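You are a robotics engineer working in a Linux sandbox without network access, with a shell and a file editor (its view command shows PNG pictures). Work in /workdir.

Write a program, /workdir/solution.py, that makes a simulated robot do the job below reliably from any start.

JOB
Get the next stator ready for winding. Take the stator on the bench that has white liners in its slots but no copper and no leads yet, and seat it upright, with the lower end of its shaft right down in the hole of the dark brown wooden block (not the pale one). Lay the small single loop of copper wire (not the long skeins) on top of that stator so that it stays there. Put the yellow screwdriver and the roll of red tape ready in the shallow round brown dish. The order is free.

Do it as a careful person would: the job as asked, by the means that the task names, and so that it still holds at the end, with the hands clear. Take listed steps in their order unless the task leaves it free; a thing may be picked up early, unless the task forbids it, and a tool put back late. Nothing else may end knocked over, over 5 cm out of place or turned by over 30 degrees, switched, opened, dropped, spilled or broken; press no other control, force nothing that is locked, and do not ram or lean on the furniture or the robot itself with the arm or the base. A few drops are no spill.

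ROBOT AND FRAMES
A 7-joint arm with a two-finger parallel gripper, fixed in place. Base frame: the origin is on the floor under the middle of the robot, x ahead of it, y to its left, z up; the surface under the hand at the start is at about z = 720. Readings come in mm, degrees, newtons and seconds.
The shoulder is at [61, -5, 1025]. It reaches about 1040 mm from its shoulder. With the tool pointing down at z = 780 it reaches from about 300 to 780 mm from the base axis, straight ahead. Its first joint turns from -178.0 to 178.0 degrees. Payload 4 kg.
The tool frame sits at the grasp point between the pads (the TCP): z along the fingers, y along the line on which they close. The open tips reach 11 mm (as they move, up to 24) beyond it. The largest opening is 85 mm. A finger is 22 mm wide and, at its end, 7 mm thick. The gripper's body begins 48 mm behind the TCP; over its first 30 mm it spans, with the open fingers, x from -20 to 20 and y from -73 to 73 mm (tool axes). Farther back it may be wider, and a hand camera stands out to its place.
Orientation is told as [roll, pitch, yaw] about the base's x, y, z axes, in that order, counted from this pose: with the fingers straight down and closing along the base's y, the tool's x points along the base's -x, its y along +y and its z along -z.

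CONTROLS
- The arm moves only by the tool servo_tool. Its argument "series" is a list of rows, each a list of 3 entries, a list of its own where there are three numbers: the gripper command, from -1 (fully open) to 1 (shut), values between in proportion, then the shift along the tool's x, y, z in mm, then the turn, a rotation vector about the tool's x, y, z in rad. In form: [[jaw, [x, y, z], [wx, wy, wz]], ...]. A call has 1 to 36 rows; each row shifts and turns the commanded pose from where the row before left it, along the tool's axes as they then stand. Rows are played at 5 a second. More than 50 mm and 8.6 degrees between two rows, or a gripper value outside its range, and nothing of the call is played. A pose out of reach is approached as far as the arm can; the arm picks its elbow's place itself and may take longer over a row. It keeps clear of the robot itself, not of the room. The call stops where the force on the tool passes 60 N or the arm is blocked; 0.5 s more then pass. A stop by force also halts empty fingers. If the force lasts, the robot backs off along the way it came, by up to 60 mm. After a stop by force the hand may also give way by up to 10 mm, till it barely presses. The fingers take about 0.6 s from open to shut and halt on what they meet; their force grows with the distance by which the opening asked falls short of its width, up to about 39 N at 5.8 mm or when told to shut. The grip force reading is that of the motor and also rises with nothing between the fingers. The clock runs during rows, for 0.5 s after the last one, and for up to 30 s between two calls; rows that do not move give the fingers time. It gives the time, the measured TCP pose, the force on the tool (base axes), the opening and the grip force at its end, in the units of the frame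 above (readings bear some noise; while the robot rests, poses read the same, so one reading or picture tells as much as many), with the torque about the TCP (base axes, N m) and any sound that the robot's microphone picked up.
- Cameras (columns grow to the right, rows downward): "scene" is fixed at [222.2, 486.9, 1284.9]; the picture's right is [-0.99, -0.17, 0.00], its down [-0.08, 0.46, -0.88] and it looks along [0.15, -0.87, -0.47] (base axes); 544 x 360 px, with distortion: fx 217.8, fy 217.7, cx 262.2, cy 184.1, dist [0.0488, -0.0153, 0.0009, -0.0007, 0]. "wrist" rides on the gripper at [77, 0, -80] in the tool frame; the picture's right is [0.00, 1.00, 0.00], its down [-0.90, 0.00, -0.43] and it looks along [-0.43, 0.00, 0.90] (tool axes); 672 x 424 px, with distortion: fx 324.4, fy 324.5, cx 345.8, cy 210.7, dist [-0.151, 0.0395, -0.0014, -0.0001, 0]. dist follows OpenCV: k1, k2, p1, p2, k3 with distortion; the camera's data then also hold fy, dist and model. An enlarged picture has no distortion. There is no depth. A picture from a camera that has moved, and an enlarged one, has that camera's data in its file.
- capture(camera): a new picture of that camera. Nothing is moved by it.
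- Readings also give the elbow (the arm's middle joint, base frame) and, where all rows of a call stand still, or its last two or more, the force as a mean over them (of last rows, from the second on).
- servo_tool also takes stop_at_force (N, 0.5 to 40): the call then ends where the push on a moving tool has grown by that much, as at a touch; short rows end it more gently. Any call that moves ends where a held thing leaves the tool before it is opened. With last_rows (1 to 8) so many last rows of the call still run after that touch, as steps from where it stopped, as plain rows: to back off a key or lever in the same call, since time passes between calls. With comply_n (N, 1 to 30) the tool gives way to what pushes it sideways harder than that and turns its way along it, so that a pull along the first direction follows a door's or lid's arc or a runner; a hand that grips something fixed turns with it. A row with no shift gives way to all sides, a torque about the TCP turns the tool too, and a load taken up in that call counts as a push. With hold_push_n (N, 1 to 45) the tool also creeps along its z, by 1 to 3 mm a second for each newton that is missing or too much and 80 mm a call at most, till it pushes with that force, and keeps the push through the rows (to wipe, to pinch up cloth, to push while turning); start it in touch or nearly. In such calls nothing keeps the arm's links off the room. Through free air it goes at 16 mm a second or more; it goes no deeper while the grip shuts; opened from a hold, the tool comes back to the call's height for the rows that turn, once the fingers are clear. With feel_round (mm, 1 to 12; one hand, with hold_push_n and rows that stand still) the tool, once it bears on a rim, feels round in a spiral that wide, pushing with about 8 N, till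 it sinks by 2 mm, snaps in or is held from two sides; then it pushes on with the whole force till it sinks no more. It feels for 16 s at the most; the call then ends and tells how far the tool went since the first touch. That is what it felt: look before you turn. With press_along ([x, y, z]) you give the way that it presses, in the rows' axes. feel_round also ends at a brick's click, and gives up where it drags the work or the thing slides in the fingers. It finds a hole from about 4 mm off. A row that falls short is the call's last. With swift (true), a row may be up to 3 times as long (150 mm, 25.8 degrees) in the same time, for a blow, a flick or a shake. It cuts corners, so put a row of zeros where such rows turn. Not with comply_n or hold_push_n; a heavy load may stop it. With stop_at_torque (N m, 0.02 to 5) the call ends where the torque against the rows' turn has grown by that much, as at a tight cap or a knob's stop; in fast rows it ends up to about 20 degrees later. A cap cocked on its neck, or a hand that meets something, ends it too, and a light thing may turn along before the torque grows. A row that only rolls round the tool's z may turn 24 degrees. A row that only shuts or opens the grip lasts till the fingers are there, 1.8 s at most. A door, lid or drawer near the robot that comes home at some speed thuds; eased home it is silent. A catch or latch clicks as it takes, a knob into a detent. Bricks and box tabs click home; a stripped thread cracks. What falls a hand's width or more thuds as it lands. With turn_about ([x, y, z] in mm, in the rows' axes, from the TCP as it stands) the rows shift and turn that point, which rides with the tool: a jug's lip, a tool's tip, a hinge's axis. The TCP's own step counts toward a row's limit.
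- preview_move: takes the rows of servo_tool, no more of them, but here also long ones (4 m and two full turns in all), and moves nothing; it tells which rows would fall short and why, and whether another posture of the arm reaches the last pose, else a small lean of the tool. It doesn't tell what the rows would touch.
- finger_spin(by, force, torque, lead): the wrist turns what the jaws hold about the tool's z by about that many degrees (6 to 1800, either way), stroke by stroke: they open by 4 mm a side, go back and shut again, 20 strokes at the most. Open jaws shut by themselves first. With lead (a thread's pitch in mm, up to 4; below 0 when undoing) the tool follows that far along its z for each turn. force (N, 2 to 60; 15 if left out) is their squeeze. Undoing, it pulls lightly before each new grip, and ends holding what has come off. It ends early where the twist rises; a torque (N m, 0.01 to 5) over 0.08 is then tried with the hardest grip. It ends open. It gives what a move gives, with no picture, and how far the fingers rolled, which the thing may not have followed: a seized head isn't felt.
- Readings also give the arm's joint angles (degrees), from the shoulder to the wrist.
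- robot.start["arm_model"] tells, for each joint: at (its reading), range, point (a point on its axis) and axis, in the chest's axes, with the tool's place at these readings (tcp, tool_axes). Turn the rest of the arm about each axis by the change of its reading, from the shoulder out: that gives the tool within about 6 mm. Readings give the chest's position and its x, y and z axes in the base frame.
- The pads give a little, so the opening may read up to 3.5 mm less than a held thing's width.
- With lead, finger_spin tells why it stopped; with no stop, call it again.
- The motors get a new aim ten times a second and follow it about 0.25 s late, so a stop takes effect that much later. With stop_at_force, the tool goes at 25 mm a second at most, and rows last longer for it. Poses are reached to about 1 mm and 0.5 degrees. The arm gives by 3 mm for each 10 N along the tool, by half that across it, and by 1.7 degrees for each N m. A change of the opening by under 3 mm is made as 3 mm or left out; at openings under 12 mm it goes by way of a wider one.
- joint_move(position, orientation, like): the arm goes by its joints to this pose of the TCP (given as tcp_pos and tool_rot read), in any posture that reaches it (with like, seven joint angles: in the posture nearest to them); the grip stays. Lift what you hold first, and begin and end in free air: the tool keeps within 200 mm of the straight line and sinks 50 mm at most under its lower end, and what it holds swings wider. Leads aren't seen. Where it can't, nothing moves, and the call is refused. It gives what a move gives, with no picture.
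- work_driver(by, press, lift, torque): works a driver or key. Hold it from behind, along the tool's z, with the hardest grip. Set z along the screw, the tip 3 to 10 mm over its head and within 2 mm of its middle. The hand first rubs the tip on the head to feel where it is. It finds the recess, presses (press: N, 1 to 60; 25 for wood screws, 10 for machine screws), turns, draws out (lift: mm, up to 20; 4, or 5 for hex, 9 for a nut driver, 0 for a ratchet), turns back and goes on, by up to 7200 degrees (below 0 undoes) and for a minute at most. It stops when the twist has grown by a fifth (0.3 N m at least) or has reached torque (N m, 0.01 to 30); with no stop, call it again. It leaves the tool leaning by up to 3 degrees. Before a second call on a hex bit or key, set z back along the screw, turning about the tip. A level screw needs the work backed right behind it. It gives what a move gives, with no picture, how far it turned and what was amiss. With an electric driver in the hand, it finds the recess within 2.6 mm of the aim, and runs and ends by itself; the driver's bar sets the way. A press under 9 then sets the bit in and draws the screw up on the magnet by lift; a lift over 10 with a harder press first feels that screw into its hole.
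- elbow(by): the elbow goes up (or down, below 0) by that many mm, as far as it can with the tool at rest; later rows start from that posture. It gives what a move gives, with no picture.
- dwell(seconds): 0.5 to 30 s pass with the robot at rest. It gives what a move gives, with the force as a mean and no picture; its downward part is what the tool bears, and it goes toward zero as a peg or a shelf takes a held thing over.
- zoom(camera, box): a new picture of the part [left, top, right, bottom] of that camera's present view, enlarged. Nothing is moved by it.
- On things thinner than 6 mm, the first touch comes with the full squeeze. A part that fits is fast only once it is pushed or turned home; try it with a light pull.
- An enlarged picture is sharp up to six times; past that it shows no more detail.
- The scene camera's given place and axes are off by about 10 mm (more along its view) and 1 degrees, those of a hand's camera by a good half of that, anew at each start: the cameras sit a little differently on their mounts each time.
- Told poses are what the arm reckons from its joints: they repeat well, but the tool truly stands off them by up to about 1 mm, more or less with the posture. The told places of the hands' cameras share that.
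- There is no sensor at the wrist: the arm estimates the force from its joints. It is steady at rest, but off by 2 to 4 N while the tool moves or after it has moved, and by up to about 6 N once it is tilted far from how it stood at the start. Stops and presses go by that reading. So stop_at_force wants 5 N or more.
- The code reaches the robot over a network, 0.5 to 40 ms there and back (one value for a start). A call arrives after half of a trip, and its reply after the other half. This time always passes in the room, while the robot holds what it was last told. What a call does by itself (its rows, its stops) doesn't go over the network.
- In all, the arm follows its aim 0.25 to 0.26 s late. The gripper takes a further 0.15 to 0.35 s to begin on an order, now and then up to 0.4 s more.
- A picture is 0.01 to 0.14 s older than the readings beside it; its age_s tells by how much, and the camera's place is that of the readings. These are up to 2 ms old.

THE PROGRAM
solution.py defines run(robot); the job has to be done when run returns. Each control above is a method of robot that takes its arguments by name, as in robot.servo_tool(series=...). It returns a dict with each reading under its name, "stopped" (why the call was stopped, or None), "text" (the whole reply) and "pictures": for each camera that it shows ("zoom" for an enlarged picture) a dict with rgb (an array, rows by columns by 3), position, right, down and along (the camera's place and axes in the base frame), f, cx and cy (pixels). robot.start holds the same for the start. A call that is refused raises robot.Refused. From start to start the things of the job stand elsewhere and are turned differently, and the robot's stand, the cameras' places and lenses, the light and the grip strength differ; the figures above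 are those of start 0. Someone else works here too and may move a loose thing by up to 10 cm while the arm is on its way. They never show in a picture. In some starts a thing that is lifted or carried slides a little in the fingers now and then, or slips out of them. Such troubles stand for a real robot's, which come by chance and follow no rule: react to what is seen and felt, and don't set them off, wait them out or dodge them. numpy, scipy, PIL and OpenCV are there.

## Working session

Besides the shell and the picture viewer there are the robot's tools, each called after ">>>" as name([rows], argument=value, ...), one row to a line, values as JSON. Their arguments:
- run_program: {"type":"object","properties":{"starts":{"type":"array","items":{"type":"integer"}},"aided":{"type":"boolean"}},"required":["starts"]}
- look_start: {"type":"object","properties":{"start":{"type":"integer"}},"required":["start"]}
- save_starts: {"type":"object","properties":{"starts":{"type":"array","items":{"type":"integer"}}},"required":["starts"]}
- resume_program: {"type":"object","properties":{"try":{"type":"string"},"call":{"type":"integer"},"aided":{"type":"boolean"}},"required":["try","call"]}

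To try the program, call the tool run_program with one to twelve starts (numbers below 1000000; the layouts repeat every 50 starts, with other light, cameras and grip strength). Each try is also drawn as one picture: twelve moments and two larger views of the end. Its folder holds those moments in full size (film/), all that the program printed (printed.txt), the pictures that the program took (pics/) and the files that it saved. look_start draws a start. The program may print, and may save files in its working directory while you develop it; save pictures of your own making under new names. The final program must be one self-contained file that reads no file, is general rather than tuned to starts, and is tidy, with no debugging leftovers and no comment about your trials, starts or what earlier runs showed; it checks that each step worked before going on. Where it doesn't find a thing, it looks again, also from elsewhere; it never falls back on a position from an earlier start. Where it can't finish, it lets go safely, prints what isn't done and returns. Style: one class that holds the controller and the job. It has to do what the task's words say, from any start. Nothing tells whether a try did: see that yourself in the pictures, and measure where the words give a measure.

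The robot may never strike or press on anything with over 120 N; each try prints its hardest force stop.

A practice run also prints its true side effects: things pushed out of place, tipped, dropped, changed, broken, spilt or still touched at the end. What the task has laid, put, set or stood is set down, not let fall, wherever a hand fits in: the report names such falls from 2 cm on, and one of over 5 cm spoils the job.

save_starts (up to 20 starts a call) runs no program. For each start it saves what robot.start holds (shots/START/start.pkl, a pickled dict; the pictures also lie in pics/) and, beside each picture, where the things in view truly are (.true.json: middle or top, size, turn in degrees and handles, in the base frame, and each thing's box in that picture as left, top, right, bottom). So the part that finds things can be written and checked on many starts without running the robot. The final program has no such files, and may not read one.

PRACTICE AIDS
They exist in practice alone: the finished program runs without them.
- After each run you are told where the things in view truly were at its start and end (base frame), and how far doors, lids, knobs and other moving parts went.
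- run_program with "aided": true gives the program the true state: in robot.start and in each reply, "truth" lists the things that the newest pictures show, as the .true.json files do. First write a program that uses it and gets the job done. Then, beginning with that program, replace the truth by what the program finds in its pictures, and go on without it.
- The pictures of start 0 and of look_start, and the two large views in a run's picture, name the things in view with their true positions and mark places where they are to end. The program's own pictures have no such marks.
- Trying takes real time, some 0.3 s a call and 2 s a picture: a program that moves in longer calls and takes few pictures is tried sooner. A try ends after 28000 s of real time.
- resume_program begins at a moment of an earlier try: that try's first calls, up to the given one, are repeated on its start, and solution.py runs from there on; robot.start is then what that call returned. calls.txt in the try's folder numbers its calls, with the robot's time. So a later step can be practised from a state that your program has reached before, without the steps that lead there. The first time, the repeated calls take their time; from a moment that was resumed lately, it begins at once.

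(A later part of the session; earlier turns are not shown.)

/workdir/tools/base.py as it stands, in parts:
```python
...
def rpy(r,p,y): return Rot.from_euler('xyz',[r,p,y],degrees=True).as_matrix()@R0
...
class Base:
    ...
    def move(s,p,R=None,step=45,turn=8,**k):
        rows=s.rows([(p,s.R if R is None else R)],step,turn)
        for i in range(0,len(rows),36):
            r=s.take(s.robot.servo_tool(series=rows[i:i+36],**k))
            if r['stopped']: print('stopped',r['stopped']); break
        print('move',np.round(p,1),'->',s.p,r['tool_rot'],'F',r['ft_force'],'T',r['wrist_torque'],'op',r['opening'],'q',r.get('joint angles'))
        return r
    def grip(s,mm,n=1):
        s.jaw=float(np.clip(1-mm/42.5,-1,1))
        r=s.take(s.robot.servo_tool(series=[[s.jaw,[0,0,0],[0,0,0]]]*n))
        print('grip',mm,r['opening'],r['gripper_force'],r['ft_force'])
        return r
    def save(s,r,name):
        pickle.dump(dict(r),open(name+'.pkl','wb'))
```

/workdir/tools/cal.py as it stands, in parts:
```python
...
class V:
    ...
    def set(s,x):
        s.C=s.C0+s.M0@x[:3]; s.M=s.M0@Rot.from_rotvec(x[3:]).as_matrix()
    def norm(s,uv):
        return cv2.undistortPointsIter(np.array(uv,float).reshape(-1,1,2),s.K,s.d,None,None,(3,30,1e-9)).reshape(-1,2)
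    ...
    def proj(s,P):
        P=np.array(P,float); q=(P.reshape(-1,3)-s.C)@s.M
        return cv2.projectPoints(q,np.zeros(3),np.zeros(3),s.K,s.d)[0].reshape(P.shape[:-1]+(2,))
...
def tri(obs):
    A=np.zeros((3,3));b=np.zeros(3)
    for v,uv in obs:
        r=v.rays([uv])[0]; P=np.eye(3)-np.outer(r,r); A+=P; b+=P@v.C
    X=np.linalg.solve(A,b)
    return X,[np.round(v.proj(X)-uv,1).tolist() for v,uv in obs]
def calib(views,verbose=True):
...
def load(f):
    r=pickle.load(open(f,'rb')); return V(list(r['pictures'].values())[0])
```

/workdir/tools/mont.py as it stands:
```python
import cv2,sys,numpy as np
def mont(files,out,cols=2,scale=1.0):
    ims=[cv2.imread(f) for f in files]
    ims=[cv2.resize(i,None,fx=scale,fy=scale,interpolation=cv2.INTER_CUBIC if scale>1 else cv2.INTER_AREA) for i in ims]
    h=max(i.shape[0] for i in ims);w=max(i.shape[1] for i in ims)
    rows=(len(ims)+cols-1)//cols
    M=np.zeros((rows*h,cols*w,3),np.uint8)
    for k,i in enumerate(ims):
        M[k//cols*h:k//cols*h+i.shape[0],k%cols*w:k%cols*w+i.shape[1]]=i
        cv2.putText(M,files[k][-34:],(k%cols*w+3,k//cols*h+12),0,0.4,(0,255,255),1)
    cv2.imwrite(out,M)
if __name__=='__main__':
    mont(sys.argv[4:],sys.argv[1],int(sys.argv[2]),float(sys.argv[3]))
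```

>>> run_program(starts=[0])

```text
start 0: the program ran to its end; ended at 31 s after 36 calls; force stops 0; side effects: none; picture: runs/005_start0/film.png
truly, at the start (base frame, mm): taped screwdriver middle [706.0, -168.0, 729.0], turned 21.0 degrees; ceiling fan cover middle [399.0, -105.0, 740.0], turned 8.0 degrees; insulating tape middle [373.0, -572.0, 729.0], turned 67.0 degrees; lined stator middle [909.0, 34.0, 776.0], turned -81.0 degrees; dark varnishing stand bore top [430.0, 80.0, 744.0], turned -90.0 degrees; small copper coil middle [714.0, -33.0, 723.0]; dark varnishing stand middle [430.0, 80.0, 742.0], turned -90.0 degrees; stator lead middle [827.0, -63.0, 825.0]; stator lead middle [831.0, -35.0, 810.0]; woven sack middle [757.0, -93.0, 721.0], its own corners [[537.0, 196.0, 721.0], [558.0, -381.0, 722.0], [982.0, -398.0, 721.0], [995.0, 216.0, 721.0]], 100% lying open; flowered oilcloth middle [761.0, -107.0, 720.0], its own corners [[549.0, 186.0, 720.0], [566.0, -407.0, 720.0], [978.0, -413.0, 720.0], [985.0, 195.0, 720.0]], 100% lying open; pliers handle middle [756.0, -221.0, 730.0], turned to -0.0 degrees (shut 0.0, open 32.0); stator lead middle [837.0, -31.0, 808.0]; half-wound stator middle [820.0, -68.0, 778.0], turned -91.0 degrees; pliers middle [775.0, -236.0, 730.0], turned 38.0 degrees; pipe drift middle [842.0, -219.0, 729.0], turned -9.0 degrees
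truly, at the end (base frame, mm): taped screwdriver middle [706.0, -168.0, 729.0], turned 21.0 degrees; ceiling fan cover middle [399.0, -105.0, 740.0], turned 8.0 degrees; insulating tape middle [373.0, -572.0, 729.0], turned 67.0 degrees; lined stator middle [909.0, 34.0, 776.0], turned -81.0 degrees; dark varnishing stand bore top [430.0, 80.0, 744.0], turned -90.0 degrees; small copper coil middle [714.0, -33.0, 723.0]; tool drawer middle [410.0, -101.0, 586.0], slid to 0.0 (shut 0.0, open 320.0); dark varnishing stand middle [430.0, 80.0, 742.0], turned -90.0 degrees; pliers handle middle [756.0, -221.0, 730.0], turned to -0.0 degrees (shut 0.0, open 32.0); flowered oilcloth middle [761.0, -107.0, 720.0], its own corners [[549.0, 186.0, 720.0], [566.0, -407.0, 720.0], [978.0, -413.0, 720.0], [985.0, 195.0, 720.0]], 100% lying open; pliers middle [775.0, -236.0, 730.0], turned 38.0 degrees; woven sack middle [757.0, -93.0, 721.0], its own corners [[537.0, 196.0, 721.0], [558.0, -381.0, 722.0], [982.0, -398.0, 721.0], [995.0, 216.0, 721.0]], 100% lying open; half-wound stator middle [820.0, -68.0, 778.0], turned -91.0 degrees
truly, parts that move: pliers handle turns from 0 (shut) to 32 (open) degrees: -0 at the start, -0 to -0 on the way, -0 at the end; tool drawer slides from 0 (shut) to 320 (open) mm: 0 at the start, 0 to 0 on the way, 0 at the end; stator bearing turns from 0 (shut) to 360 (open) degrees: 0 at the start, 0 to 0 on the way, 0 at the end
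move [ 525.  -100.  1001.2] -> [ 524.8 -100.  1001.1] [0.0, 0.0, 0.0] F [0.4, -1.4, 1.0] T [0.18, -0.1, -0.11] op 85.2 q [14.8, 28.3, 43.1, 84.2, -19.6, 75.1, -150.2]
move [ 572.5 -182.3 1001.2] -> [ 573.2 -182.1 1000.7] [0.3, 0.0, 60.1] F [0.9, -0.6, 0.1] T [-0.11, 0.18, -0.29] op 85.2 q [-5.3, 35.7, 27.5, 67.6, -15.9, 80.6, -88.8]
move [ 667.5 -182.3 1001.2] -> [ 667.6 -182.7 1000.7] [0.0, -0.1, 120.2] F [-0.9, -1.2, 0.8] T [-0.08, -0.16, -0.31] op 85.2 q [-12.7, 49.7, 13.8, 38.3, -10.5, 92.9, -38.7]
move [ 715.  -100.  1001.2] -> [ 714.8 -100.  1001.4] [0.4, 0.2, -179.9] F [0.5, -0.8, -0.7] T [0.0, 0.14, -0.07] op 85.2 q [-7.7, 56.4, 4.6, 23.7, -3.5, 99.6, 9.7]
move [ 613.1 -100.  1016.7] -> [ 613.1 -100.4 1017.1] [-0.1, 19.7, 179.9] F [0.3, 0.5, -0.7] T [-0.21, -0.01, -0.11] op 85.2 q [-12.0, 22.8, 1.2, 86.6, -6.3, 51.6, 16.2]
move [860  30 940] -> [860.2  29.8 939.9] [-0.1, 39.8, -180.0] F [-0.9, -0.4, -1.0] T [-0.02, -0.1, -0.08] op 85.2 q [5.2, 48.4, 5.3, 65.4, -4.6, 26.5, 0.3]
move [900  25 880] -> [899.3  24.4 880. ] [-0.1, 45.0, 180.0] F [-0.3, 1.2, -1.5] T [-0.06, -0.23, -0.24] op 85.2 q [3.9, 56.2, 4.0, 64.3, -5.0, 14.6, 1.3]
move [860 -30 930] -> [860.  -29.6 930.2] [19.7, 44.9, 179.7] F [0.1, 0.0, -4.3] T [-0.13, -0.45, -0.18] op 85.2 q [24.5, 54.3, 36.8, 69.6, -2.6, 21.3, -18.5]
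move [750  30 950] -> [750.   29.7 948.7] [0.1, 45.2, -179.5] F [-0.7, 0.8, -3.0] T [0.06, -0.48, -0.23] op 85.2 q [6.2, 33.8, 4.4, 97.4, -1.5, 3.7, -1.7]
move [ 365.2 -105.   905. ] -> [ 364.8 -103.2  906.6] [-0.1, 25.1, 179.9] F [0.6, 1.0, -1.4] T [0.04, 0.02, -0.34] op 85.2 q [-87.1, 8.8, -60.6, 140.7, -17.8, 13.3, 44.8]
move [ 466.  -105.   894.5] -> [ 465.8 -106.2  894.5] [0.4, -10.2, 179.6] F [-0.6, -2.0, 0.8] T [0.13, -0.23, -0.26] op 85.2 q [-29.9, 34.2, -26.2, 94.2, 17.3, 65.9, -2.7]
move [ 399.  -197.8  880.6] -> [ 398.9 -198.2  880.2] [-0.1, -20.1, 90.0] F [-0.4, -0.3, 1.0] T [-0.2, 0.0, -0.26] op 85.2 q [-47.0, 32.3, -7.1, 100.1, -13.0, 61.7, -41.9]
```

```bash
cd /workdir; cat > /tmp/t.py <<'E'
import sys; sys.path.insert(0,'tools')
from cal import *
D='runs/005_start0/'
vs={n:load(D+n+'.pkl') for n in 'a b c d e f fz g h i j k'.split()}
t=time.time();x=calib([vs[n] for n in 'abcde']);print(time.time()-t)
x=calib([vs[n] for n in 'abcdefghijk'])
for n in 'a b c d e f g h bz dz'.split(): vs['0'+n]=load('runs/004_start0/'+n+'.pkl')
x=calib([v for n,v in vs.items() if 'z' not in n],False); print(x)
for v in vs.values(): v.set(x)
pickle.dump(vs,open('/tmp/vs.pkl','wb'))
print(tri([(vs['0bz'],(292,341)),(vs['0dz'],(303,265)),(vs['0c'],(316,160))]))
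print('hole',tri([(vs['0g'],(577,215)),(vs['0h'],(340,185))]))
ims=[vs[n].rgb[...,::-1] for n in 'd f fz g h i j k'.split()]
ims=[cv2.resize(i,(672,424)) for i in ims]+[np.zeros((424,672,3),np.uint8)]
cv2.imwrite('view/a.png',np.vstack([np.hstack(ims[i:i+3]) for i in (0,3,6)]))
E
python3 /tmp/t.py
```

```text
[(1, 0, 63), (2, 0, 34), (2, 1, 68), (3, 0, 39), (3, 1, 30), (3, 2, 71), (4, 0, 71), (4, 1, 72), (4, 2, 106), (4, 3, 136)]
x [ 3.42  2.48 -7.17 -0.63 -0.56  0.93] rms 0.4386077167197987 sd [0.29 0.36 9.21 0.08 0.06 0.16]
0.6510448455810547
[(1, 0, 63), (2, 0, 34), (2, 1, 68), (3, 0, 39), (3, 1, 29), (3, 2, 71), (4, 0, 71), (4, 1, 72), (4, 2, 106), (4, 3, 136), (5, 0, 21), (5, 1, 16), (5, 2, 1), (5, 3, 9), (5, 4, 3), (6, 0, 15), (6, 1, 9), (6, 2, 0), (6, 3, 1), (6, 4, 0), (6, 5, 226), (7, 0, 21), (7, 1, 16), (7, 2, 4), (7, 3, 18), (7, 4, 10), (7, 5, 206), (7, 6, 130), (8, 0, 44), (8, 1, 2), (8, 2, 3), (8, 3, 2), (8, 4, 12), (8, 5, 0), (8, 6, 0), (8, 7, 0), (9, 0, 6), (9, 1, 2), (9, 2, 16), (9, 3, 6), (9, 4, 31), (9, 5, 2), (9, 6, 0), (9, 7, 0), (9, 8, 5), (10, 0, 4), (10, 1, 6), (10, 2, 2), (10, 3, 2), (10, 4, 6), (10, 5, 0), (10, 6, 0), (10, 7, 0), (10, 8, 3), (10, 9, 1)]
x [ 3.51  2.62 -2.39 -0.56 -0.59  1.05] rms 0.4120575361216945 sd [0.09 0.15 0.15 0.03 0.02 0.02]
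[ 3.04509252  1.82712207 -1.78386564 -0.00691885 -0.00532188  0.01111738]
(array([916.35863446,  18.39029569, 828.46309418]), [[-0.6, -2.8], [0.8, 0.6], [-0.3, 1.2]])
hole (array([429.6722349 ,  79.73767912, 764.88180835]), [[0.0, -0.1], [-0.0, 0.1]])
```

View /workdir/view/a.png

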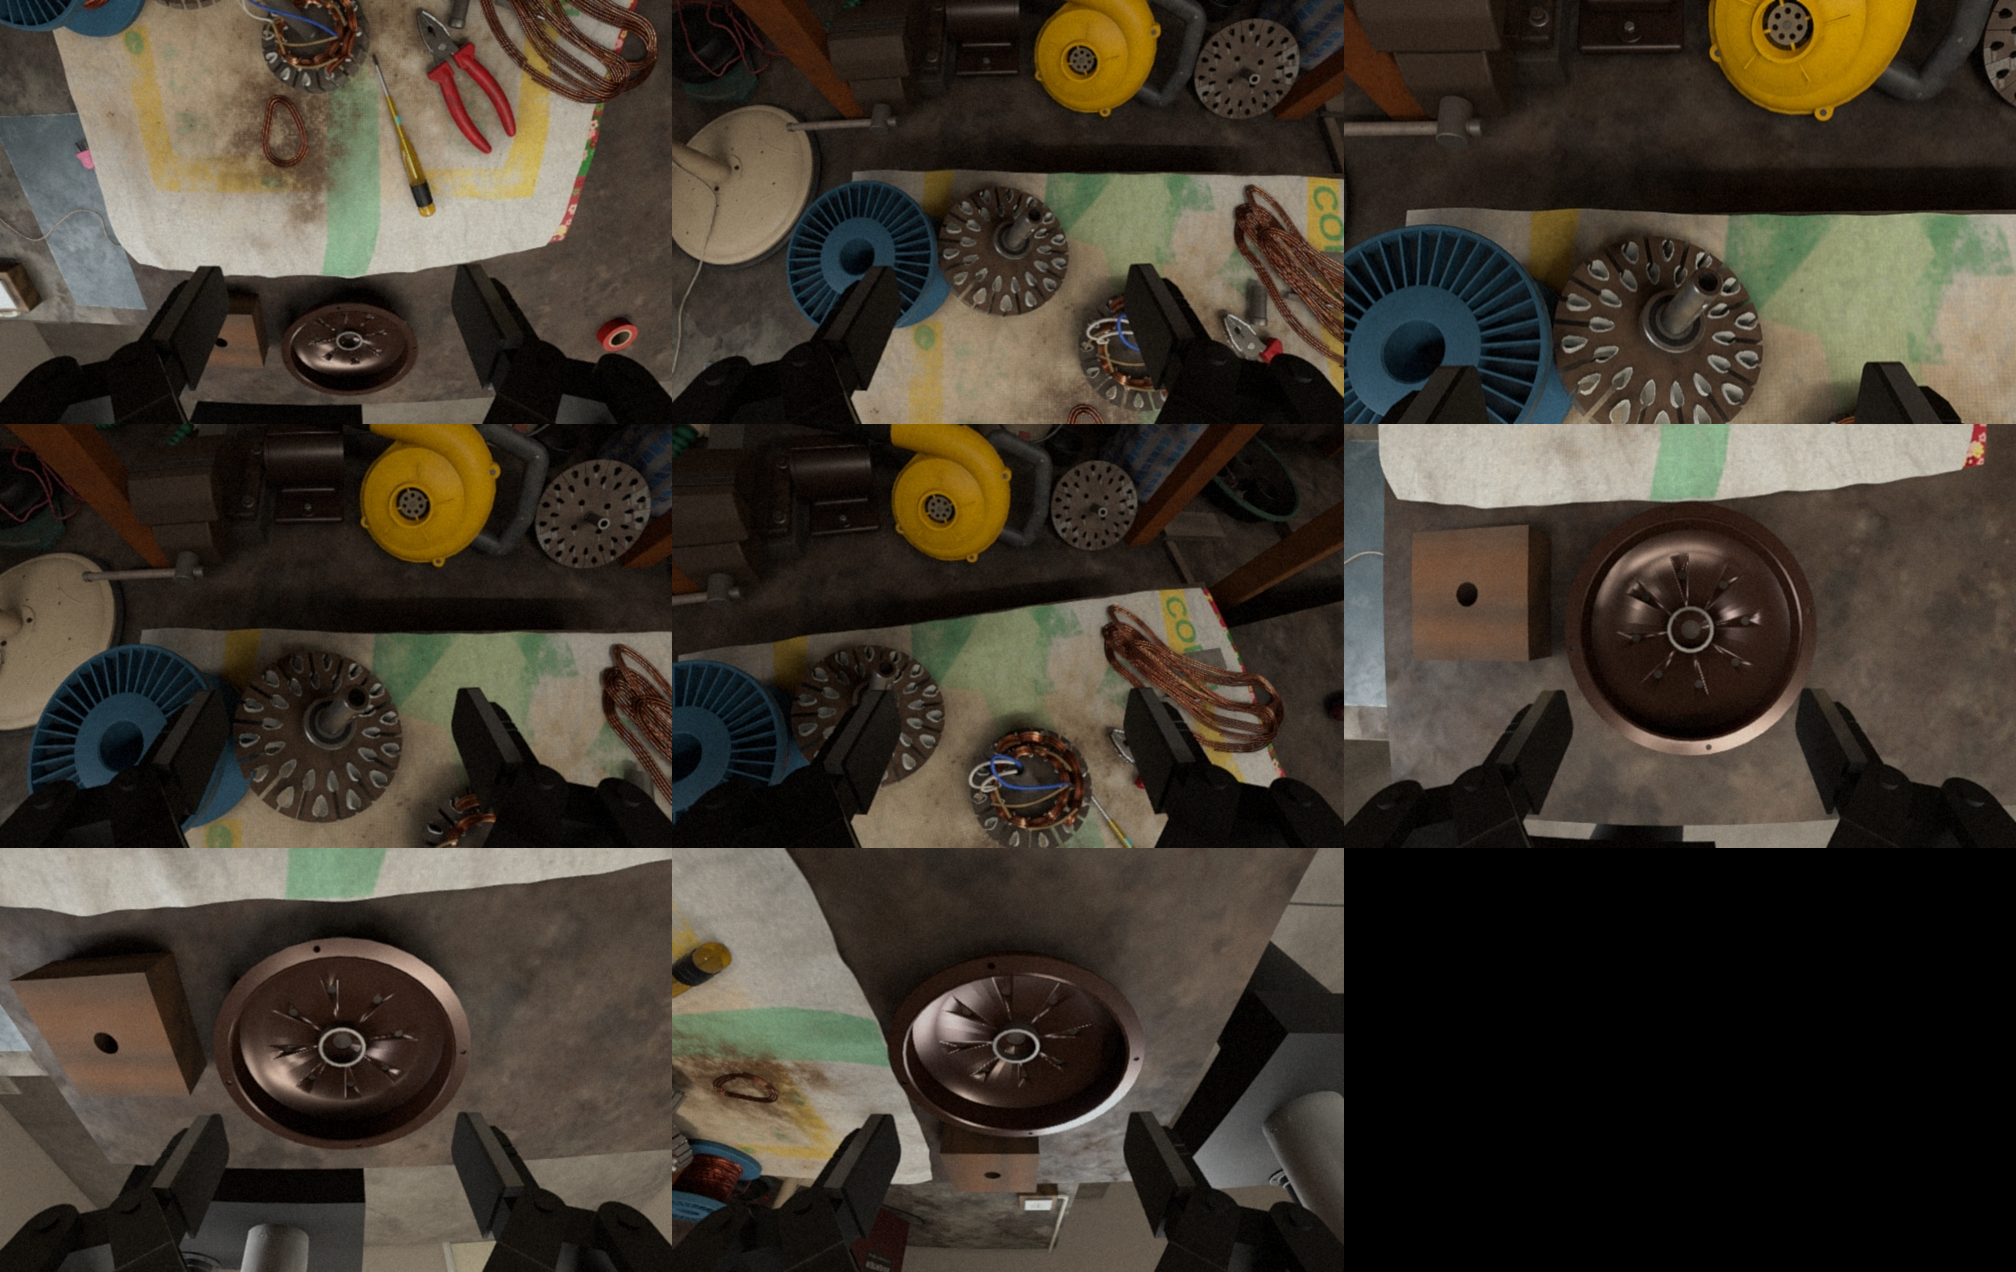

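```bash
cd /workdir; cat > /tmp/t2.py <<'E'
import sys; sys.path.insert(0,'tools')
from cal import *
vs=pickle.load(open('/tmp/vs.pkl','rb'))
def frame(a):
    a=a/np.linalg.norm(a); u=np.cross([0,1,0],a); u/=np.linalg.norm(u); return u,np.cross(a,u),a
def circ(c,a,r,n=72):
    u,v,a=frame(a); t=np.linspace(0,2*np.pi,n); return c+r*(np.outer(np.cos(t),u)+np.outer(np.sin(t),v))
def rect(V_,c,a,half,res):
    u,v,a=frame(a); g=np.arange(-half,half,res); P=c+g[None,:,None]*u+g[:,None,None]*v
    m=V_.proj(P).astype(np.float32); return cv2.remap(V_.rgb,m[...,0],m[...,1],cv2.INTER_CUBIC)
c=np.array([909,33.6,776.]); t=np.radians(19); az=np.radians(-68)
a=np.array([np.sin(t)*np.cos(az),np.sin(t)*np.sin(az),np.cos(t)]); B=c-57*a
print(a,B,B+114*a)
out=[]
for n in ['0bz','0dz','fz','g']:
    v=vs[n]; ctr=v.proj(c); w=190*v.K[0,0]/np.linalg.norm(c-v.C)/2; S=500/(2*w)
    A=np.array([[S,0,250-S*ctr[0]],[0,S,250-S*ctr[1]]]); im=cv2.warpAffine(v.rgb,A,(500,500),flags=cv2.INTER_CUBIC)
    im=(255*(im/255.)**0.7).astype(np.uint8)
    for h,r in [(0,8),(18,61.5),(38,61.5),(54,17.5),(64,17.5),(114,7.5)]:
        for p in v.proj(circ(B+h*a,a,r))@A[:,:2].T+A[:,2]: cv2.circle(im,(int(p[0]),int(p[1])),1,(255,0,0),-1)
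    out.append(im)
o2=[(255*(rect(vs[n],B+41*a,a,75,0.3)/255.)**.7).astype(np.uint8) for n in ['0bz','0c','fz','g']]
cv2.imwrite('view/a.png',np.vstack([np.hstack(out),np.hstack(o2)])[...,::-1])
E
python3 /tmp/t2.py
```

```text
[ 0.12195998 -0.30186154  0.94551858] [902.0482813   50.80610757 722.10544119] [915.9517187   16.39389243 829.89455881]
```

View /workdir/view/a.png

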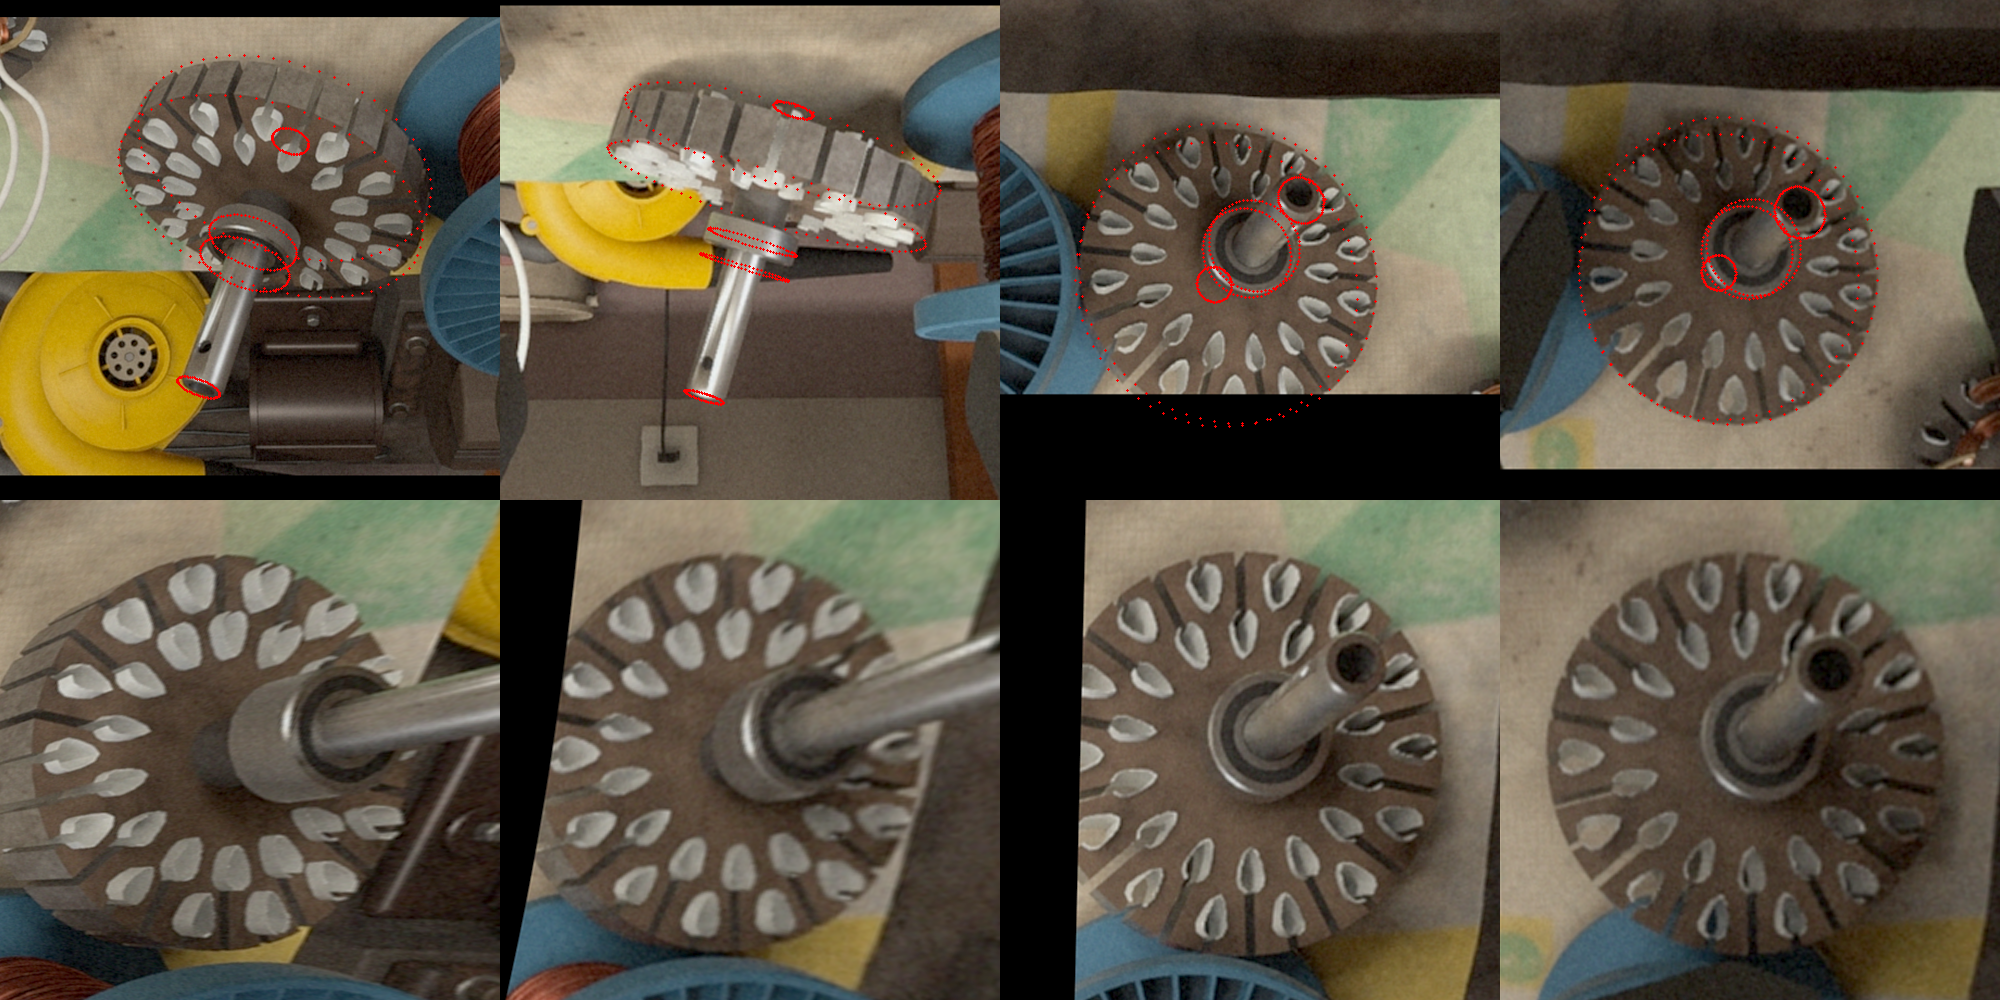

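```bash
cd /workdir; cat > tools/ov.py <<'E'
from cal import *
def frame(a):
    a=np.array(a,float);a=a/np.linalg.norm(a); u=np.cross([0,1,0],a); u/=np.linalg.norm(u); return u,np.cross(a,u),a
def circ(c,a,r,n=72):
    u,v,a=frame(a); t=np.linspace(0,2*np.pi,n); return c+r*(np.outer(np.cos(t),u)+np.outer(np.sin(t),v))
def rect(V_,c,a,half,res,g=0.7):
    u,v,a=frame(a); s=np.arange(-half,half,res); P=np.array(c,float)+s[None,:,None]*u+s[:,None,None]*v
    m=V_.proj(P).astype(np.float32); return (255*(cv2.remap(V_.rgb,m[...,0],m[...,1],cv2.INTER_CUBIC)/255.)**g).astype(np.uint8)
def over(v,c,size,curves,N=500):
    ctr=v.proj(c); w=size*v.K[0,0]/np.linalg.norm(c-v.C)/2; S=N/(2*w)
    A=np.array([[S,0,N/2-S*ctr[0]],[0,S,N/2-S*ctr[1]]]); im=cv2.warpAffine(v.rgb,A,(N,N),flags=cv2.INTER_CUBIC)
    im=(255*(im/255.)**0.6).astype(np.uint8)
    for P in curves:
        for p in v.proj(P)@A[:,:2].T+A[:,2]: cv2.circle(im,(int(round(p[0])),int(round(p[1]))),1,(0,255,0),-1)
    return im
E
cat > /tmp/t2.py <<'E'
import sys; sys.path.insert(0,'tools')
from ov import *
vs=pickle.load(open('/tmp/vs.pkl','rb'))
c=np.array([399,-105,0.]);Z=np.array([0,0,1.])
cs=[circ(c+h*Z,Z,r,30) for h,r in [(760,101),(760,88),(742,84),(738,20),(738,17.5)]]
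out=[over(vs[n],c+740*Z,250,cs,600) for n in ['i','j','k']]
o2=[rect(vs['0e'],[714,-33,725],Z,60,0.2),rect(vs['0f'],[706,-168,730],Z,120,0.4),rect(vs['d'],[706,-168,730],Z,120,0.4)]
cv2.imwrite('view/a.png',np.vstack([np.hstack(out),np.hstack(o2)])[...,::-1])
E
python3 /tmp/t2.py
```

```text
(no output)
```

View /workdir/view/a.png

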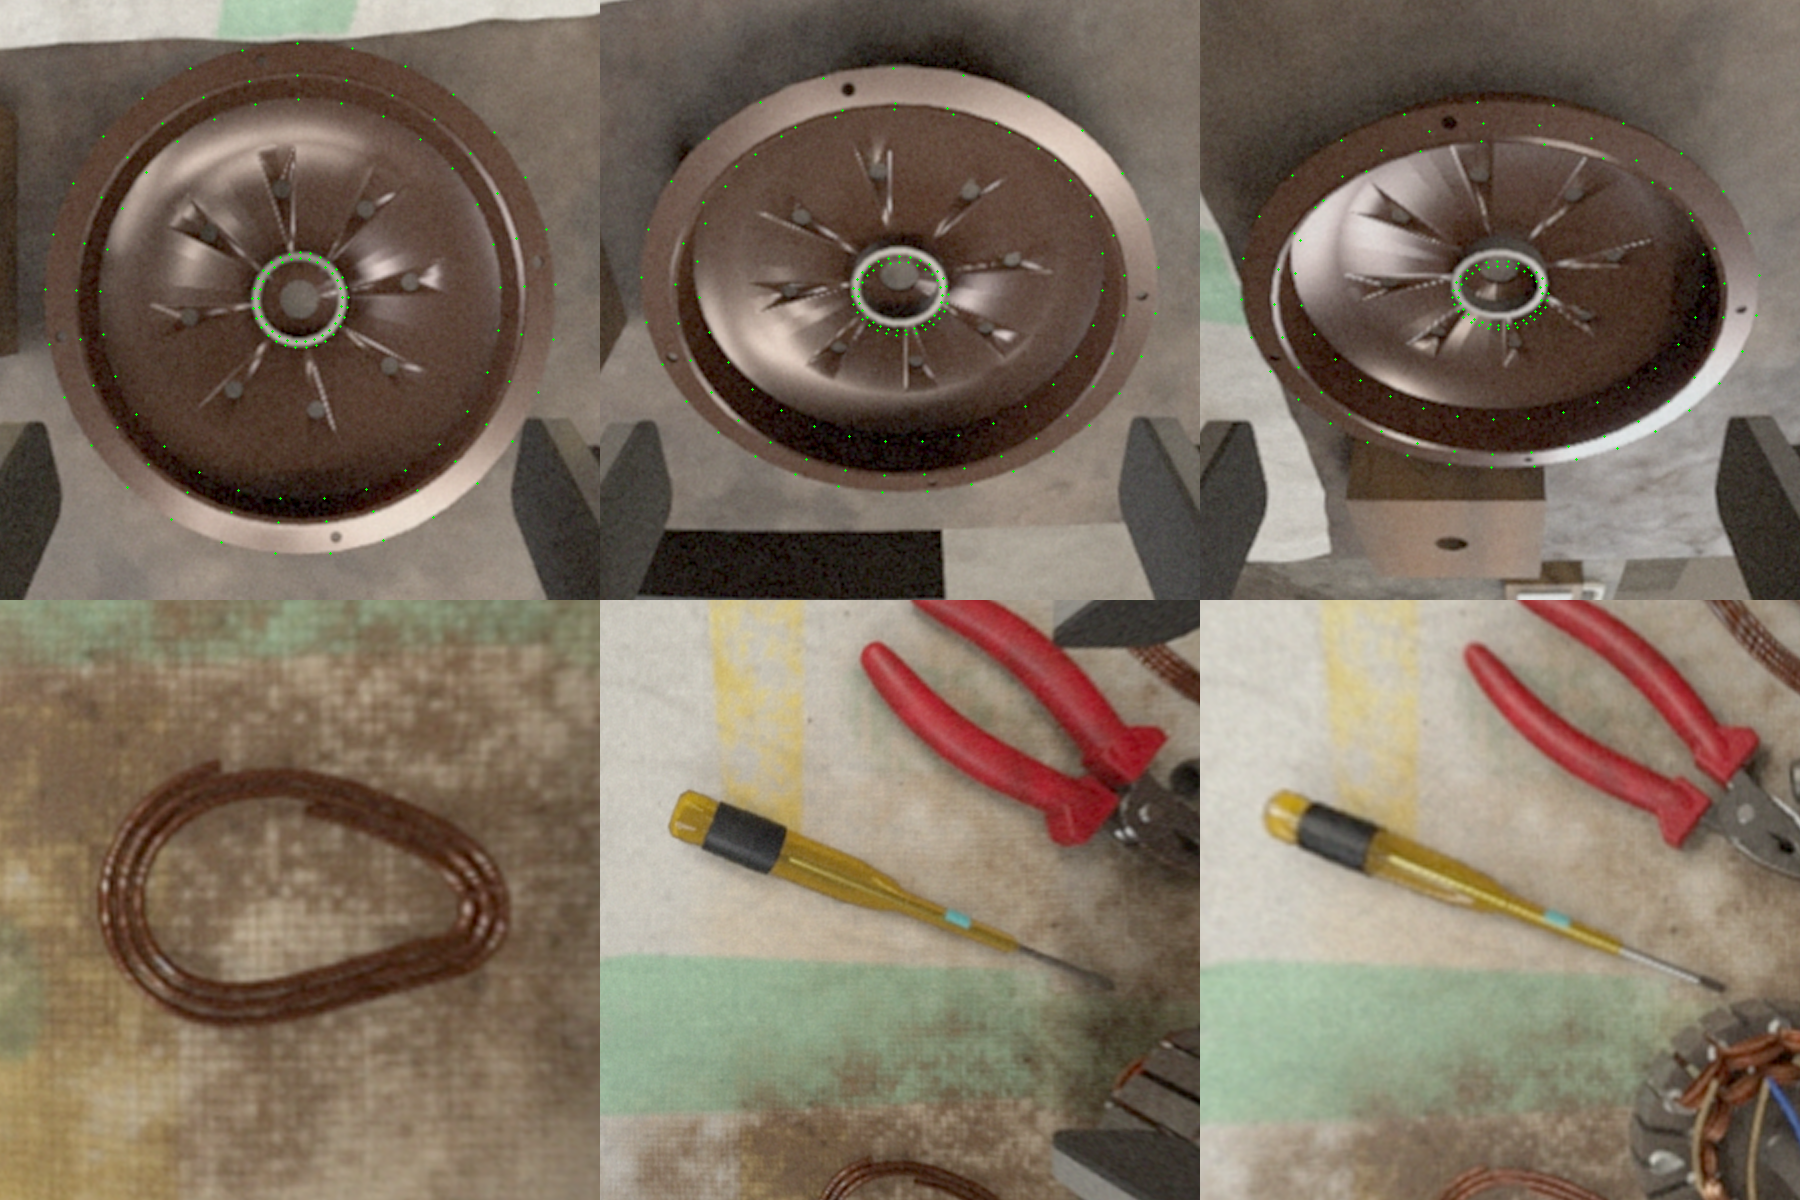

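```bash
cd /workdir; cat >> tools/base.py <<'E'
    def shot(s,n,box=None,cam='wrist'):
        r=s.robot.zoom(camera=cam,box=box) if box else s.robot.capture(camera=cam)
        r.update({k:s.r[k] for k in ('tcp_pos','tool_rot','joint angles','opening')}); s.save(r,n)
        for t in r.get('truth',[]) if isinstance(r.get('truth'),list) else []:
            if t['name'] in('lined stator','small copper coil','taped screwdriver','insulating tape'): print('   ',{k:v for k,v in t.items() if k not in('box','size')})
def unit(v): v=np.array(v,float); return v/np.linalg.norm(v)
def axes(z,x):
    z=unit(z); x=unit(x-z*(z@x)); return np.array([x,np.cross(z,x),z]).T
E
cat tools/base.py > solution.py; cat >> solution.py <<'E'
def run(robot):
    b=Base(robot)
    q7=robot.start['joint angles'][6]
    s=1 if q7<0 else -1
    b.move([600,-50,1000],rpy(0,0,s*90))
    b.move([750,0,980],rpy(0,35,180))
    a=np.array([ 0.12195998,-0.30186154,0.94551858]); B=np.array([902.0,50.8,722.1])
    e=unit(np.array([1,0,0])-a*a[0]); be=np.radians(38)
    R=axes(-np.cos(be)*a+np.sin(be)*e,a)
    G=B+88*a
    b.grip(45)
    b.move(G+75*a,R); b.shot('a')
    b.move(G+30*a,R,step=20)
    b.move(G,R,step=10,stop_at_force=8); b.shot('b')
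    b.grip(0,1); b.grip(0,2); b.shot('c')
    b.move(G+[0,0,30],R,step=6); b.shot('d')
    r=robot.dwell(seconds=1); print(r['text'])
    b.move(G+[-20,0,80],R,step=10)
    Z=np.array([0,0,1.]); 
    def up(az):
        e=np.array([np.cos(np.radians(az)),np.sin(np.radians(az)),0]); return axes(-np.cos(be)*Z+np.sin(be)*e,Z)
    b.move([740,70,900],up(30),step=20,turn=4); b.shot('e')
    b.move([430,80,870],up(100),step=20,turn=4); b.shot('f'); b.shot('fs',[170,230,260,320],'scene')
    b.move([430,80,862],up(100),step=5)
    r=b.move([430,80,826],up(100),step=3,stop_at_force=8); print(r['text']); b.shot('g'); b.shot('gs',[170,230,260,320],'scene')
    b.grip(45,3); b.shot('h')
    b.move(b.p+[0,0,70],step=15); b.shot('i'); b.shot('is',[170,230,260,320],'scene')
E
```

```text
(no output)
```

>>> run_program(starts=[0], aided=true)

```text
start 0: the program ran to its end; ended at 34 s after 29 calls; force stops 0; side effects: none; picture: runs/006_start0/film.png
truly, at the start (base frame, mm): taped screwdriver middle [706.0, -168.0, 729.0], turned 21.0 degrees; ceiling fan cover middle [399.0, -105.0, 740.0], turned 8.0 degrees; insulating tape middle [373.0, -572.0, 729.0], turned 67.0 degrees; lined stator middle [909.0, 34.0, 776.0], turned -81.0 degrees; dark varnishing stand bore top [430.0, 80.0, 744.0], turned -90.0 degrees; small copper coil middle [714.0, -33.0, 723.0]; dark varnishing stand middle [430.0, 80.0, 742.0], turned -90.0 degrees; stator lead middle [827.0, -63.0, 825.0]; stator lead middle [831.0, -35.0, 810.0]; woven sack middle [757.0, -93.0, 721.0], its own corners [[537.0, 196.0, 721.0], [558.0, -381.0, 722.0], [982.0, -398.0, 721.0], [995.0, 216.0, 721.0]], 100% lying open; flowered oilcloth middle [761.0, -107.0, 720.0], its own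 corners [[549.0, 186.0, 720.0], [566.0, -407.0, 720.0], [978.0, -413.0, 720.0], [985.0, 195.0, 720.0]], 100% lying open; pliers handle middle [756.0, -221.0, 730.0], turned to -0.0 degrees (shut 0.0, open 32.0); stator lead middle [837.0, -31.0, 808.0]; half-wound stator middle [820.0, -68.0, 778.0], turned -91.0 degrees; pliers middle [775.0, -236.0, 730.0], turned 38.0 degrees; pipe drift middle [842.0, -219.0, 729.0], turned -9.0 degrees
truly, at the end (base frame, mm): taped screwdriver middle [706.0, -168.0, 729.0], turned 21.0 degrees; ceiling fan cover middle [399.0, -105.0, 740.0], turned 8.0 degrees; insulating tape middle [373.0, -572.0, 729.0], turned 67.0 degrees; lined stator middle [431.0, 75.0, 802.0], turned 20.0 degrees; dark varnishing stand bore top [431.0, 77.0, 744.0], turned -91.0 degrees; small copper coil middle [714.0, -33.0, 723.0]; stator bearing middle [431.0, 75.0, 799.0], turned to 0.5 degrees (shut 0.0, open 360.0); dark varnishing stand middle [431.0, 77.0, 742.0], turned -91.0 degrees; tool drawer middle [410.0, -101.0, 586.0], slid to 0.0 (shut 0.0, open 320.0); stator lead middle [814.0, -57.0, 823.0]; woven sack middle [757.0, -93.0, 721.0], its own corners [[537.0, 196.0, 721.0], [558.0, -381.0, 722.0], [982.0, -398.0, 721.0], [995.0, 216.0, 721.0]], 100% lying open; flowered oilcloth middle [761.0, -107.0, 720.0], its own corners [[549.0, 186.0, 720.0], [566.0, -407.0, 720.0], [978.0, -413.0, 720.0], [985.0, 195.0, 720.0]], 100% lying open; half-wound stator middle [820.0, -68.0, 778.0], turned -91.0 degrees
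truly, parts that move: pliers handle turns from 0 (shut) to 32 (open) degrees: -0 at the start, -0 to -0 on the way, -0 at the end; stator bearing turns from 0 (shut) to 360 (open) degrees: 0 at the start, 0 to 0.5 on the way, 0.5 at the end; vice screw turns from 0 (shut) to 5040 (open) degrees: 0.1 at the start, 0.1 to 0.1 on the way, 0.1 at the end; tool drawer slides from 0 (shut) to 320 (open) mm: 0 at the start, 0 to 0 on the way, 0 at the end
rs': [[754.0, -38.0, 723.0], [751.0, -21.0, 723.0], [678.0, -20.0, 723.0], [686.0, -55.0, 723.0]], 'top_z': 723.0}
    {'name': 'taped screwdriver', 'centre': [706.0, -168.0, 729.0], 'yaw': 21.0, 'tilt': 30, 'foot_top_z': [712.0, 747.0]}
    {'name': 'insulating tape', 'centre': [373.0, -572.0, 729.0], 'yaw': 67.0, 'tilt': 0, 'foot_top_z': [720.0, 739.0]}
    {'name': 'lined stator', 'centre': [430.0, 81.0, 822.0], 'yaw': 20.0, 'tilt': 3, 'foot_top_z': [761.0, 882.0]}
    {'name': 'small copper coil', 'centre': [714.0, -33.0, 723.0], 'corners': [[754.0, -38.0, 723.0], [751.0, -21.0, 723.0], [678.0, -20.0, 723.0], [686.0, -55.0, 723.0]], 'top_z': 723.0}
grip 45 44.8 0.0 [-1.7, -1.7, 0.7]
    {'name': 'taped screwdriver', 'centre': [706.0, -168.0, 729.0], 'yaw': 21.0, 'tilt': 30, 'foot_top_z': [712.0, 747.0]}
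    {'name': 'insulating tape', 'centre': [373.0, -572.0, 729.0], 'yaw': 67.0, 'tilt': 0, 'foot_top_z': [720.0, 739.0]}
    {'name': 'lined stator', 'centre': [431.0, 75.0, 802.0], 'yaw': 20.0, 'tilt': 0, 'foot_top_z': [745.0, 859.0]}
    {'name': 'small copper coil', 'centre': [714.0, -33.0, 723.0], 'corners': [[754.0, -38.0, 723.0], [751.0, -21.0, 723.0], [678.0, -20.0, 723.0], [686.0, -55.0, 723.0]], 'top_z': 723.0}
move [430.1  80.5 922.7] -> [429.9  80.5 923.7] [0.1, 38.2, -79.8] F [-0.4, -1.3, 0.0] T [-0.1, -0.01, -0.28] op 44.8 q [-57.1, 52.1, -72.5, 106.4, 13.0, 55.8, 85.6]
    {'name': 'taped screwdriver', 'centre': [706.0, -168.0, 729.0], 'yaw': 21.0, 'tilt': 30, 'foot_top_z': [712.0, 747.0]}
    {'name': 'insulating tape', 'centre': [373.0, -572.0, 729.0], 'yaw': 67.0, 'tilt': 0, 'foot_top_z': [720.0, 739.0]}
    {'name': 'lined stator', 'centre': [431.0, 75.0, 802.0], 'yaw': 20.0, 'tilt': 0, 'foot_top_z': [745.0, 859.0]}
    {'name': 'small copper coil', 'centre': [714.0, -33.0, 723.0], 'corners': [[754.0, -38.0, 723.0], [751.0, -21.0, 723.0], [678.0, -20.0, 723.0], [686.0, -55.0, 723.0]], 'top_z': 723.0}
    {'name': 'taped screwdriver', 'centre': [706.0, -168.0, 729.0], 'yaw': 21.0, 'tilt': 30, 'foot_top_z': [712.0, 747.0]}
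    {'name': 'insulating tape', 'centre': [373.0, -572.0, 729.0], 'yaw': 67.0, 'tilt': 0, 'foot_top_z': [720.0, 739.0]}
    {'name': 'lined stator', 'centre': [431.0, 75.0, 802.0], 'yaw': 20.0, 'tilt': 0, 'foot_top_z': [745.0, 859.0]}
    {'name': 'small copper coil', 'centre': [714.0, -33.0, 723.0], 'corners': [[754.0, -38.0, 723.0], [751.0, -21.0, 723.0], [678.0, -20.0, 723.0], [686.0, -55.0, 723.0]], 'top_z': 723.0}
```

```bash
cd /workdir; grep -v -E "screwdriver|insulating|copper coil|chest|elbow|joint" runs/006_start0/printed.txt | cut -c1-200; cat runs/006_start0/calls.txt | tr '\n' ';'; python3 tools/mont.py view/a.png 4 0.7 $(ls runs/006_start0/pics/*.png | tail -n +3)
```

```text
move [ 600  -50 1000] -> [600.1 -49.8 999.5] [0.2, 0.0, 90.2] F [-0.6, -1.9, 0.7] T [0.2, -0.19, -0.07] op 85.2 q [5.2, 34.6, 20.0, 68.2, -11.3, 79.3, -76.2]
move [750   0 980] -> [750.   -1.  980.7] [0.2, 35.2, 179.9] F [0.2, 0.0, -0.8] T [-0.05, -0.05, -0.17] op 85.2 q [-2.8, 33.6, -4.4, 83.4, 5.8, 28.0, -4.4]
grip 45 45.2 0.0 [0.1, 0.1, -0.8]
move [921.9   1.6 876.2] -> [921.6   1.3 875.6] [-20.5, 29.5, 169.7] F [-0.5, 0.1, -1.3] T [-0.02, -0.25, -0.23] op 45.2 q [-9.9, 70.7, -16.6, 27.5, -5.0, 52.9, 5.6]
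    {'name': 'lined stator', 'centre': [909.0, 34.0, 776.0], 'yaw': -81.0, 'tilt': 19, 'foot_top_z': [697.0, 855.0]}
move [916.4  15.2 833.7] -> [916.2  16.  834. ] [-20.3, 29.3, 169.8] F [0.7, 0.7, 0.2] T [-0.2, 0.17, -0.36] op 45.2 q [-9.4, 71.4, -16.6, 33.9, -5.0, 46.0, 5.8]
move [912.7  24.2 805.3] -> [913.2  24.  805.8] [-20.3, 29.2, 169.7] F [1.3, 0.6, 0.2] T [-0.13, 0.13, -0.27] op 45.2 q [-9.1, 72.6, -16.7, 36.5, -5.1, 42.1, 6.2]
    {'name': 'lined stator', 'centre': [909.0, 34.0, 776.0], 'yaw': -81.0, 'tilt': 19, 'foot_top_z': [697.0, 855.0]}
grip 0 14.4 38.9 [-0.5, 1.0, -0.3]
grip 0 14.4 38.9 [-0.5, 1.1, -0.2]
    {'name': 'lined stator', 'centre': [909.0, 33.0, 776.0], 'yaw': -81.0, 'tilt': 19, 'foot_top_z': [697.0, 855.0]}
stopped stopped in row 5: the arm was blocked; the commanded pose is now the measured one
move [912.7  24.2 835.3] -> [907.9  25.8 806. ] [-20.2, 27.9, 170.0] F [0.0, 0.3, -0.1] T [-0.23, -0.09, -0.17] op 14.4 q [-8.9, 72.3, -16.3, 36.2, -5.2, 43.9, 5.7]
    {'name': 'lined stator', 'centre': [904.0, 36.0, 777.0], 'yaw': -81.0, 'tilt': 20, 'foot_top_z': [698.0, 855.0]}
time_s: 18.4
tcp_pos: [907.7, 25.5, 805.8]
tool_rot: [-20.3, 27.9, 169.9]
ft_force: [1.3, 1.1, -0.1]
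mean force: [0.82, 0.84, -0.11]
wrist_torque: [-0.14, -0.13, -0.21]
opening: 14.4
gripper_force: 38.2
stops so far: 1
stopped stopped in row 9: the arm was blocked; the commanded pose is now the measured one
move [892.7  24.2 885.3] -> [877.4  26.7 805.9] [-19.8, 24.7, 170.1] F [0.9, -0.1, -4.1] T [-0.32, -0.18, -0.2] op 14.4 q [-9.7, 68.7, -15.9, 43.4, -5.6, 43.5, 4.8]
move [740  70 900] -> [738.8  69.3 900.9] [-0.9, 37.7, -150.5] F [0.5, 0.3, -12.9] T [0.07, -0.15, -0.17] op 14.4 q [-21.5, 45.0, -31.4, 87.9, 2.4, 19.4, 32.3]
    {'name': 'lined stator', 'centre': [739.0, 71.0, 869.0], 'yaw': -50.0, 'tilt': 3, 'foot_top_z': [809.0, 930.0]}
move [430  80 870] -> [430.5  78.9 870.8] [0.3, 38.0, -80.0] F [-0.4, -1.6, -10.1] T [-0.2, -0.01, -0.24] op 14.4 q [-55.0, 56.5, -67.6, 109.4, 17.2, 49.1, 86.3]
    {'name': 'lined stator', 'centre': [430.0, 80.0, 839.0], 'yaw': 20.0, 'tilt': 3, 'foot_top_z': [779.0, 900.0]}
    {'name': 'lined stator', 'centre': [430.0, 80.0, 839.0], 'yaw': 20.0, 'tilt': 3, 'foot_top_z': [779.0, 900.0]}
move [430  80 862] -> [429.8  81.1 862. ] [0.1, 38.0, -79.7] F [-0.3, -1.2, -9.5] T [-0.23, -0.05, -0.23] op 14.4 q [-54.3, 57.4, -66.7, 109.7, 17.9, 48.2, 86.5]
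stopped stopped in row 6: the force on the tool changed by as much as was asked; the commanded pose now lies on the row's line, as far along as the tool got
move [430  80 826] -> [430.3  79.4 853.1] [0.0, 37.8, -79.8] F [-1.6, -2.6, -9.0] T [-0.24, -0.12, -0.34] op 14.4 q [-53.9, 58.1, -65.7, 109.9, 18.7, 47.4, 86.6]
time_s: 30.6
tcp_pos: [430.3, 79.4, 853.1]
tool_rot: [0.0, 37.8, -79.8]
ft_force: [-1.6, -2.6, -9.0]
wrist_torque: [-0.24, -0.12, -0.34]
opening: 14.4
gripper_force: 39.0
stops so far: 2
stopped in row 6: the force on the tool changed by as much as was asked; the commanded pose now lies on the row's line, as far along as the tool got
    {'name': 'lined stator', 'centre': [430.0, 81.0, 822.0], 'yaw': 20.0, 'tilt': 3, 'foot_top_z': [761.0, 882.0]}
    {'name': 'lined stator', 'centre': [430.0, 81.0, 822.0], 'yaw': 20.0, 'tilt': 3, 'foot_top_z': [761.0, 882.0]}
grip 45 44.8 0.0 [-1.7, -1.7, 0.7]
    {'name': 'lined stator', 'centre': [431.0, 75.0, 802.0], 'yaw': 20.0, 'tilt': 0, 'foot_top_z': [745.0, 859.0]}
move [430.1  80.5 922.7] -> [429.9  80.5 923.7] [0.1, 38.2, -79.8] F [-0.4, -1.3, 0.0] T [-0.1, -0.01, -0.28] op 44.8 q [-57.1, 52.1, -72.5, 106.4, 13.0, 55.8, 85.6]
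    {'name': 'lined stator', 'centre': [431.0, 75.0, 802.0], 'yaw': 20.0, 'tilt': 0, 'foot_top_z': [745.0, 859.0]}
    {'name': 'lined stator', 'centre': [431.0, 75.0, 802.0], 'yaw': 20.0, 'tilt': 0, 'foot_top_z': [745.0, 859.0]}
1 3.0 s servo_tool;2 6.1 s servo_tool;3 7.2 s servo_tool;4 9.1 s servo_tool;5 9.1 s capture;6 10.2 s servo_tool;7 12.0 s servo_tool;8 12.0 s capture;9 13.8 s servo_tool;10 14.7 s servo_tool;11 14.8 s capture;12 16.8 s servo_tool;13 16.8 s capture;14 18.4 s dwell;15 21.2 s servo_tool;16 23.8 s servo_tool;17 23.8 s capture;18 28.0 s servo_tool;19 28.0 s capture;20 28.0 s zoom;21 29.0 s servo_tool;22 30.6 s servo_tool;23 30.7 s capture;24 30.7 s zoom;25 32.2 s servo_tool;26 32.2 s capture;27 33.8 s servo_tool;28 33.8 s capture;29 33.9 s zoom;
```

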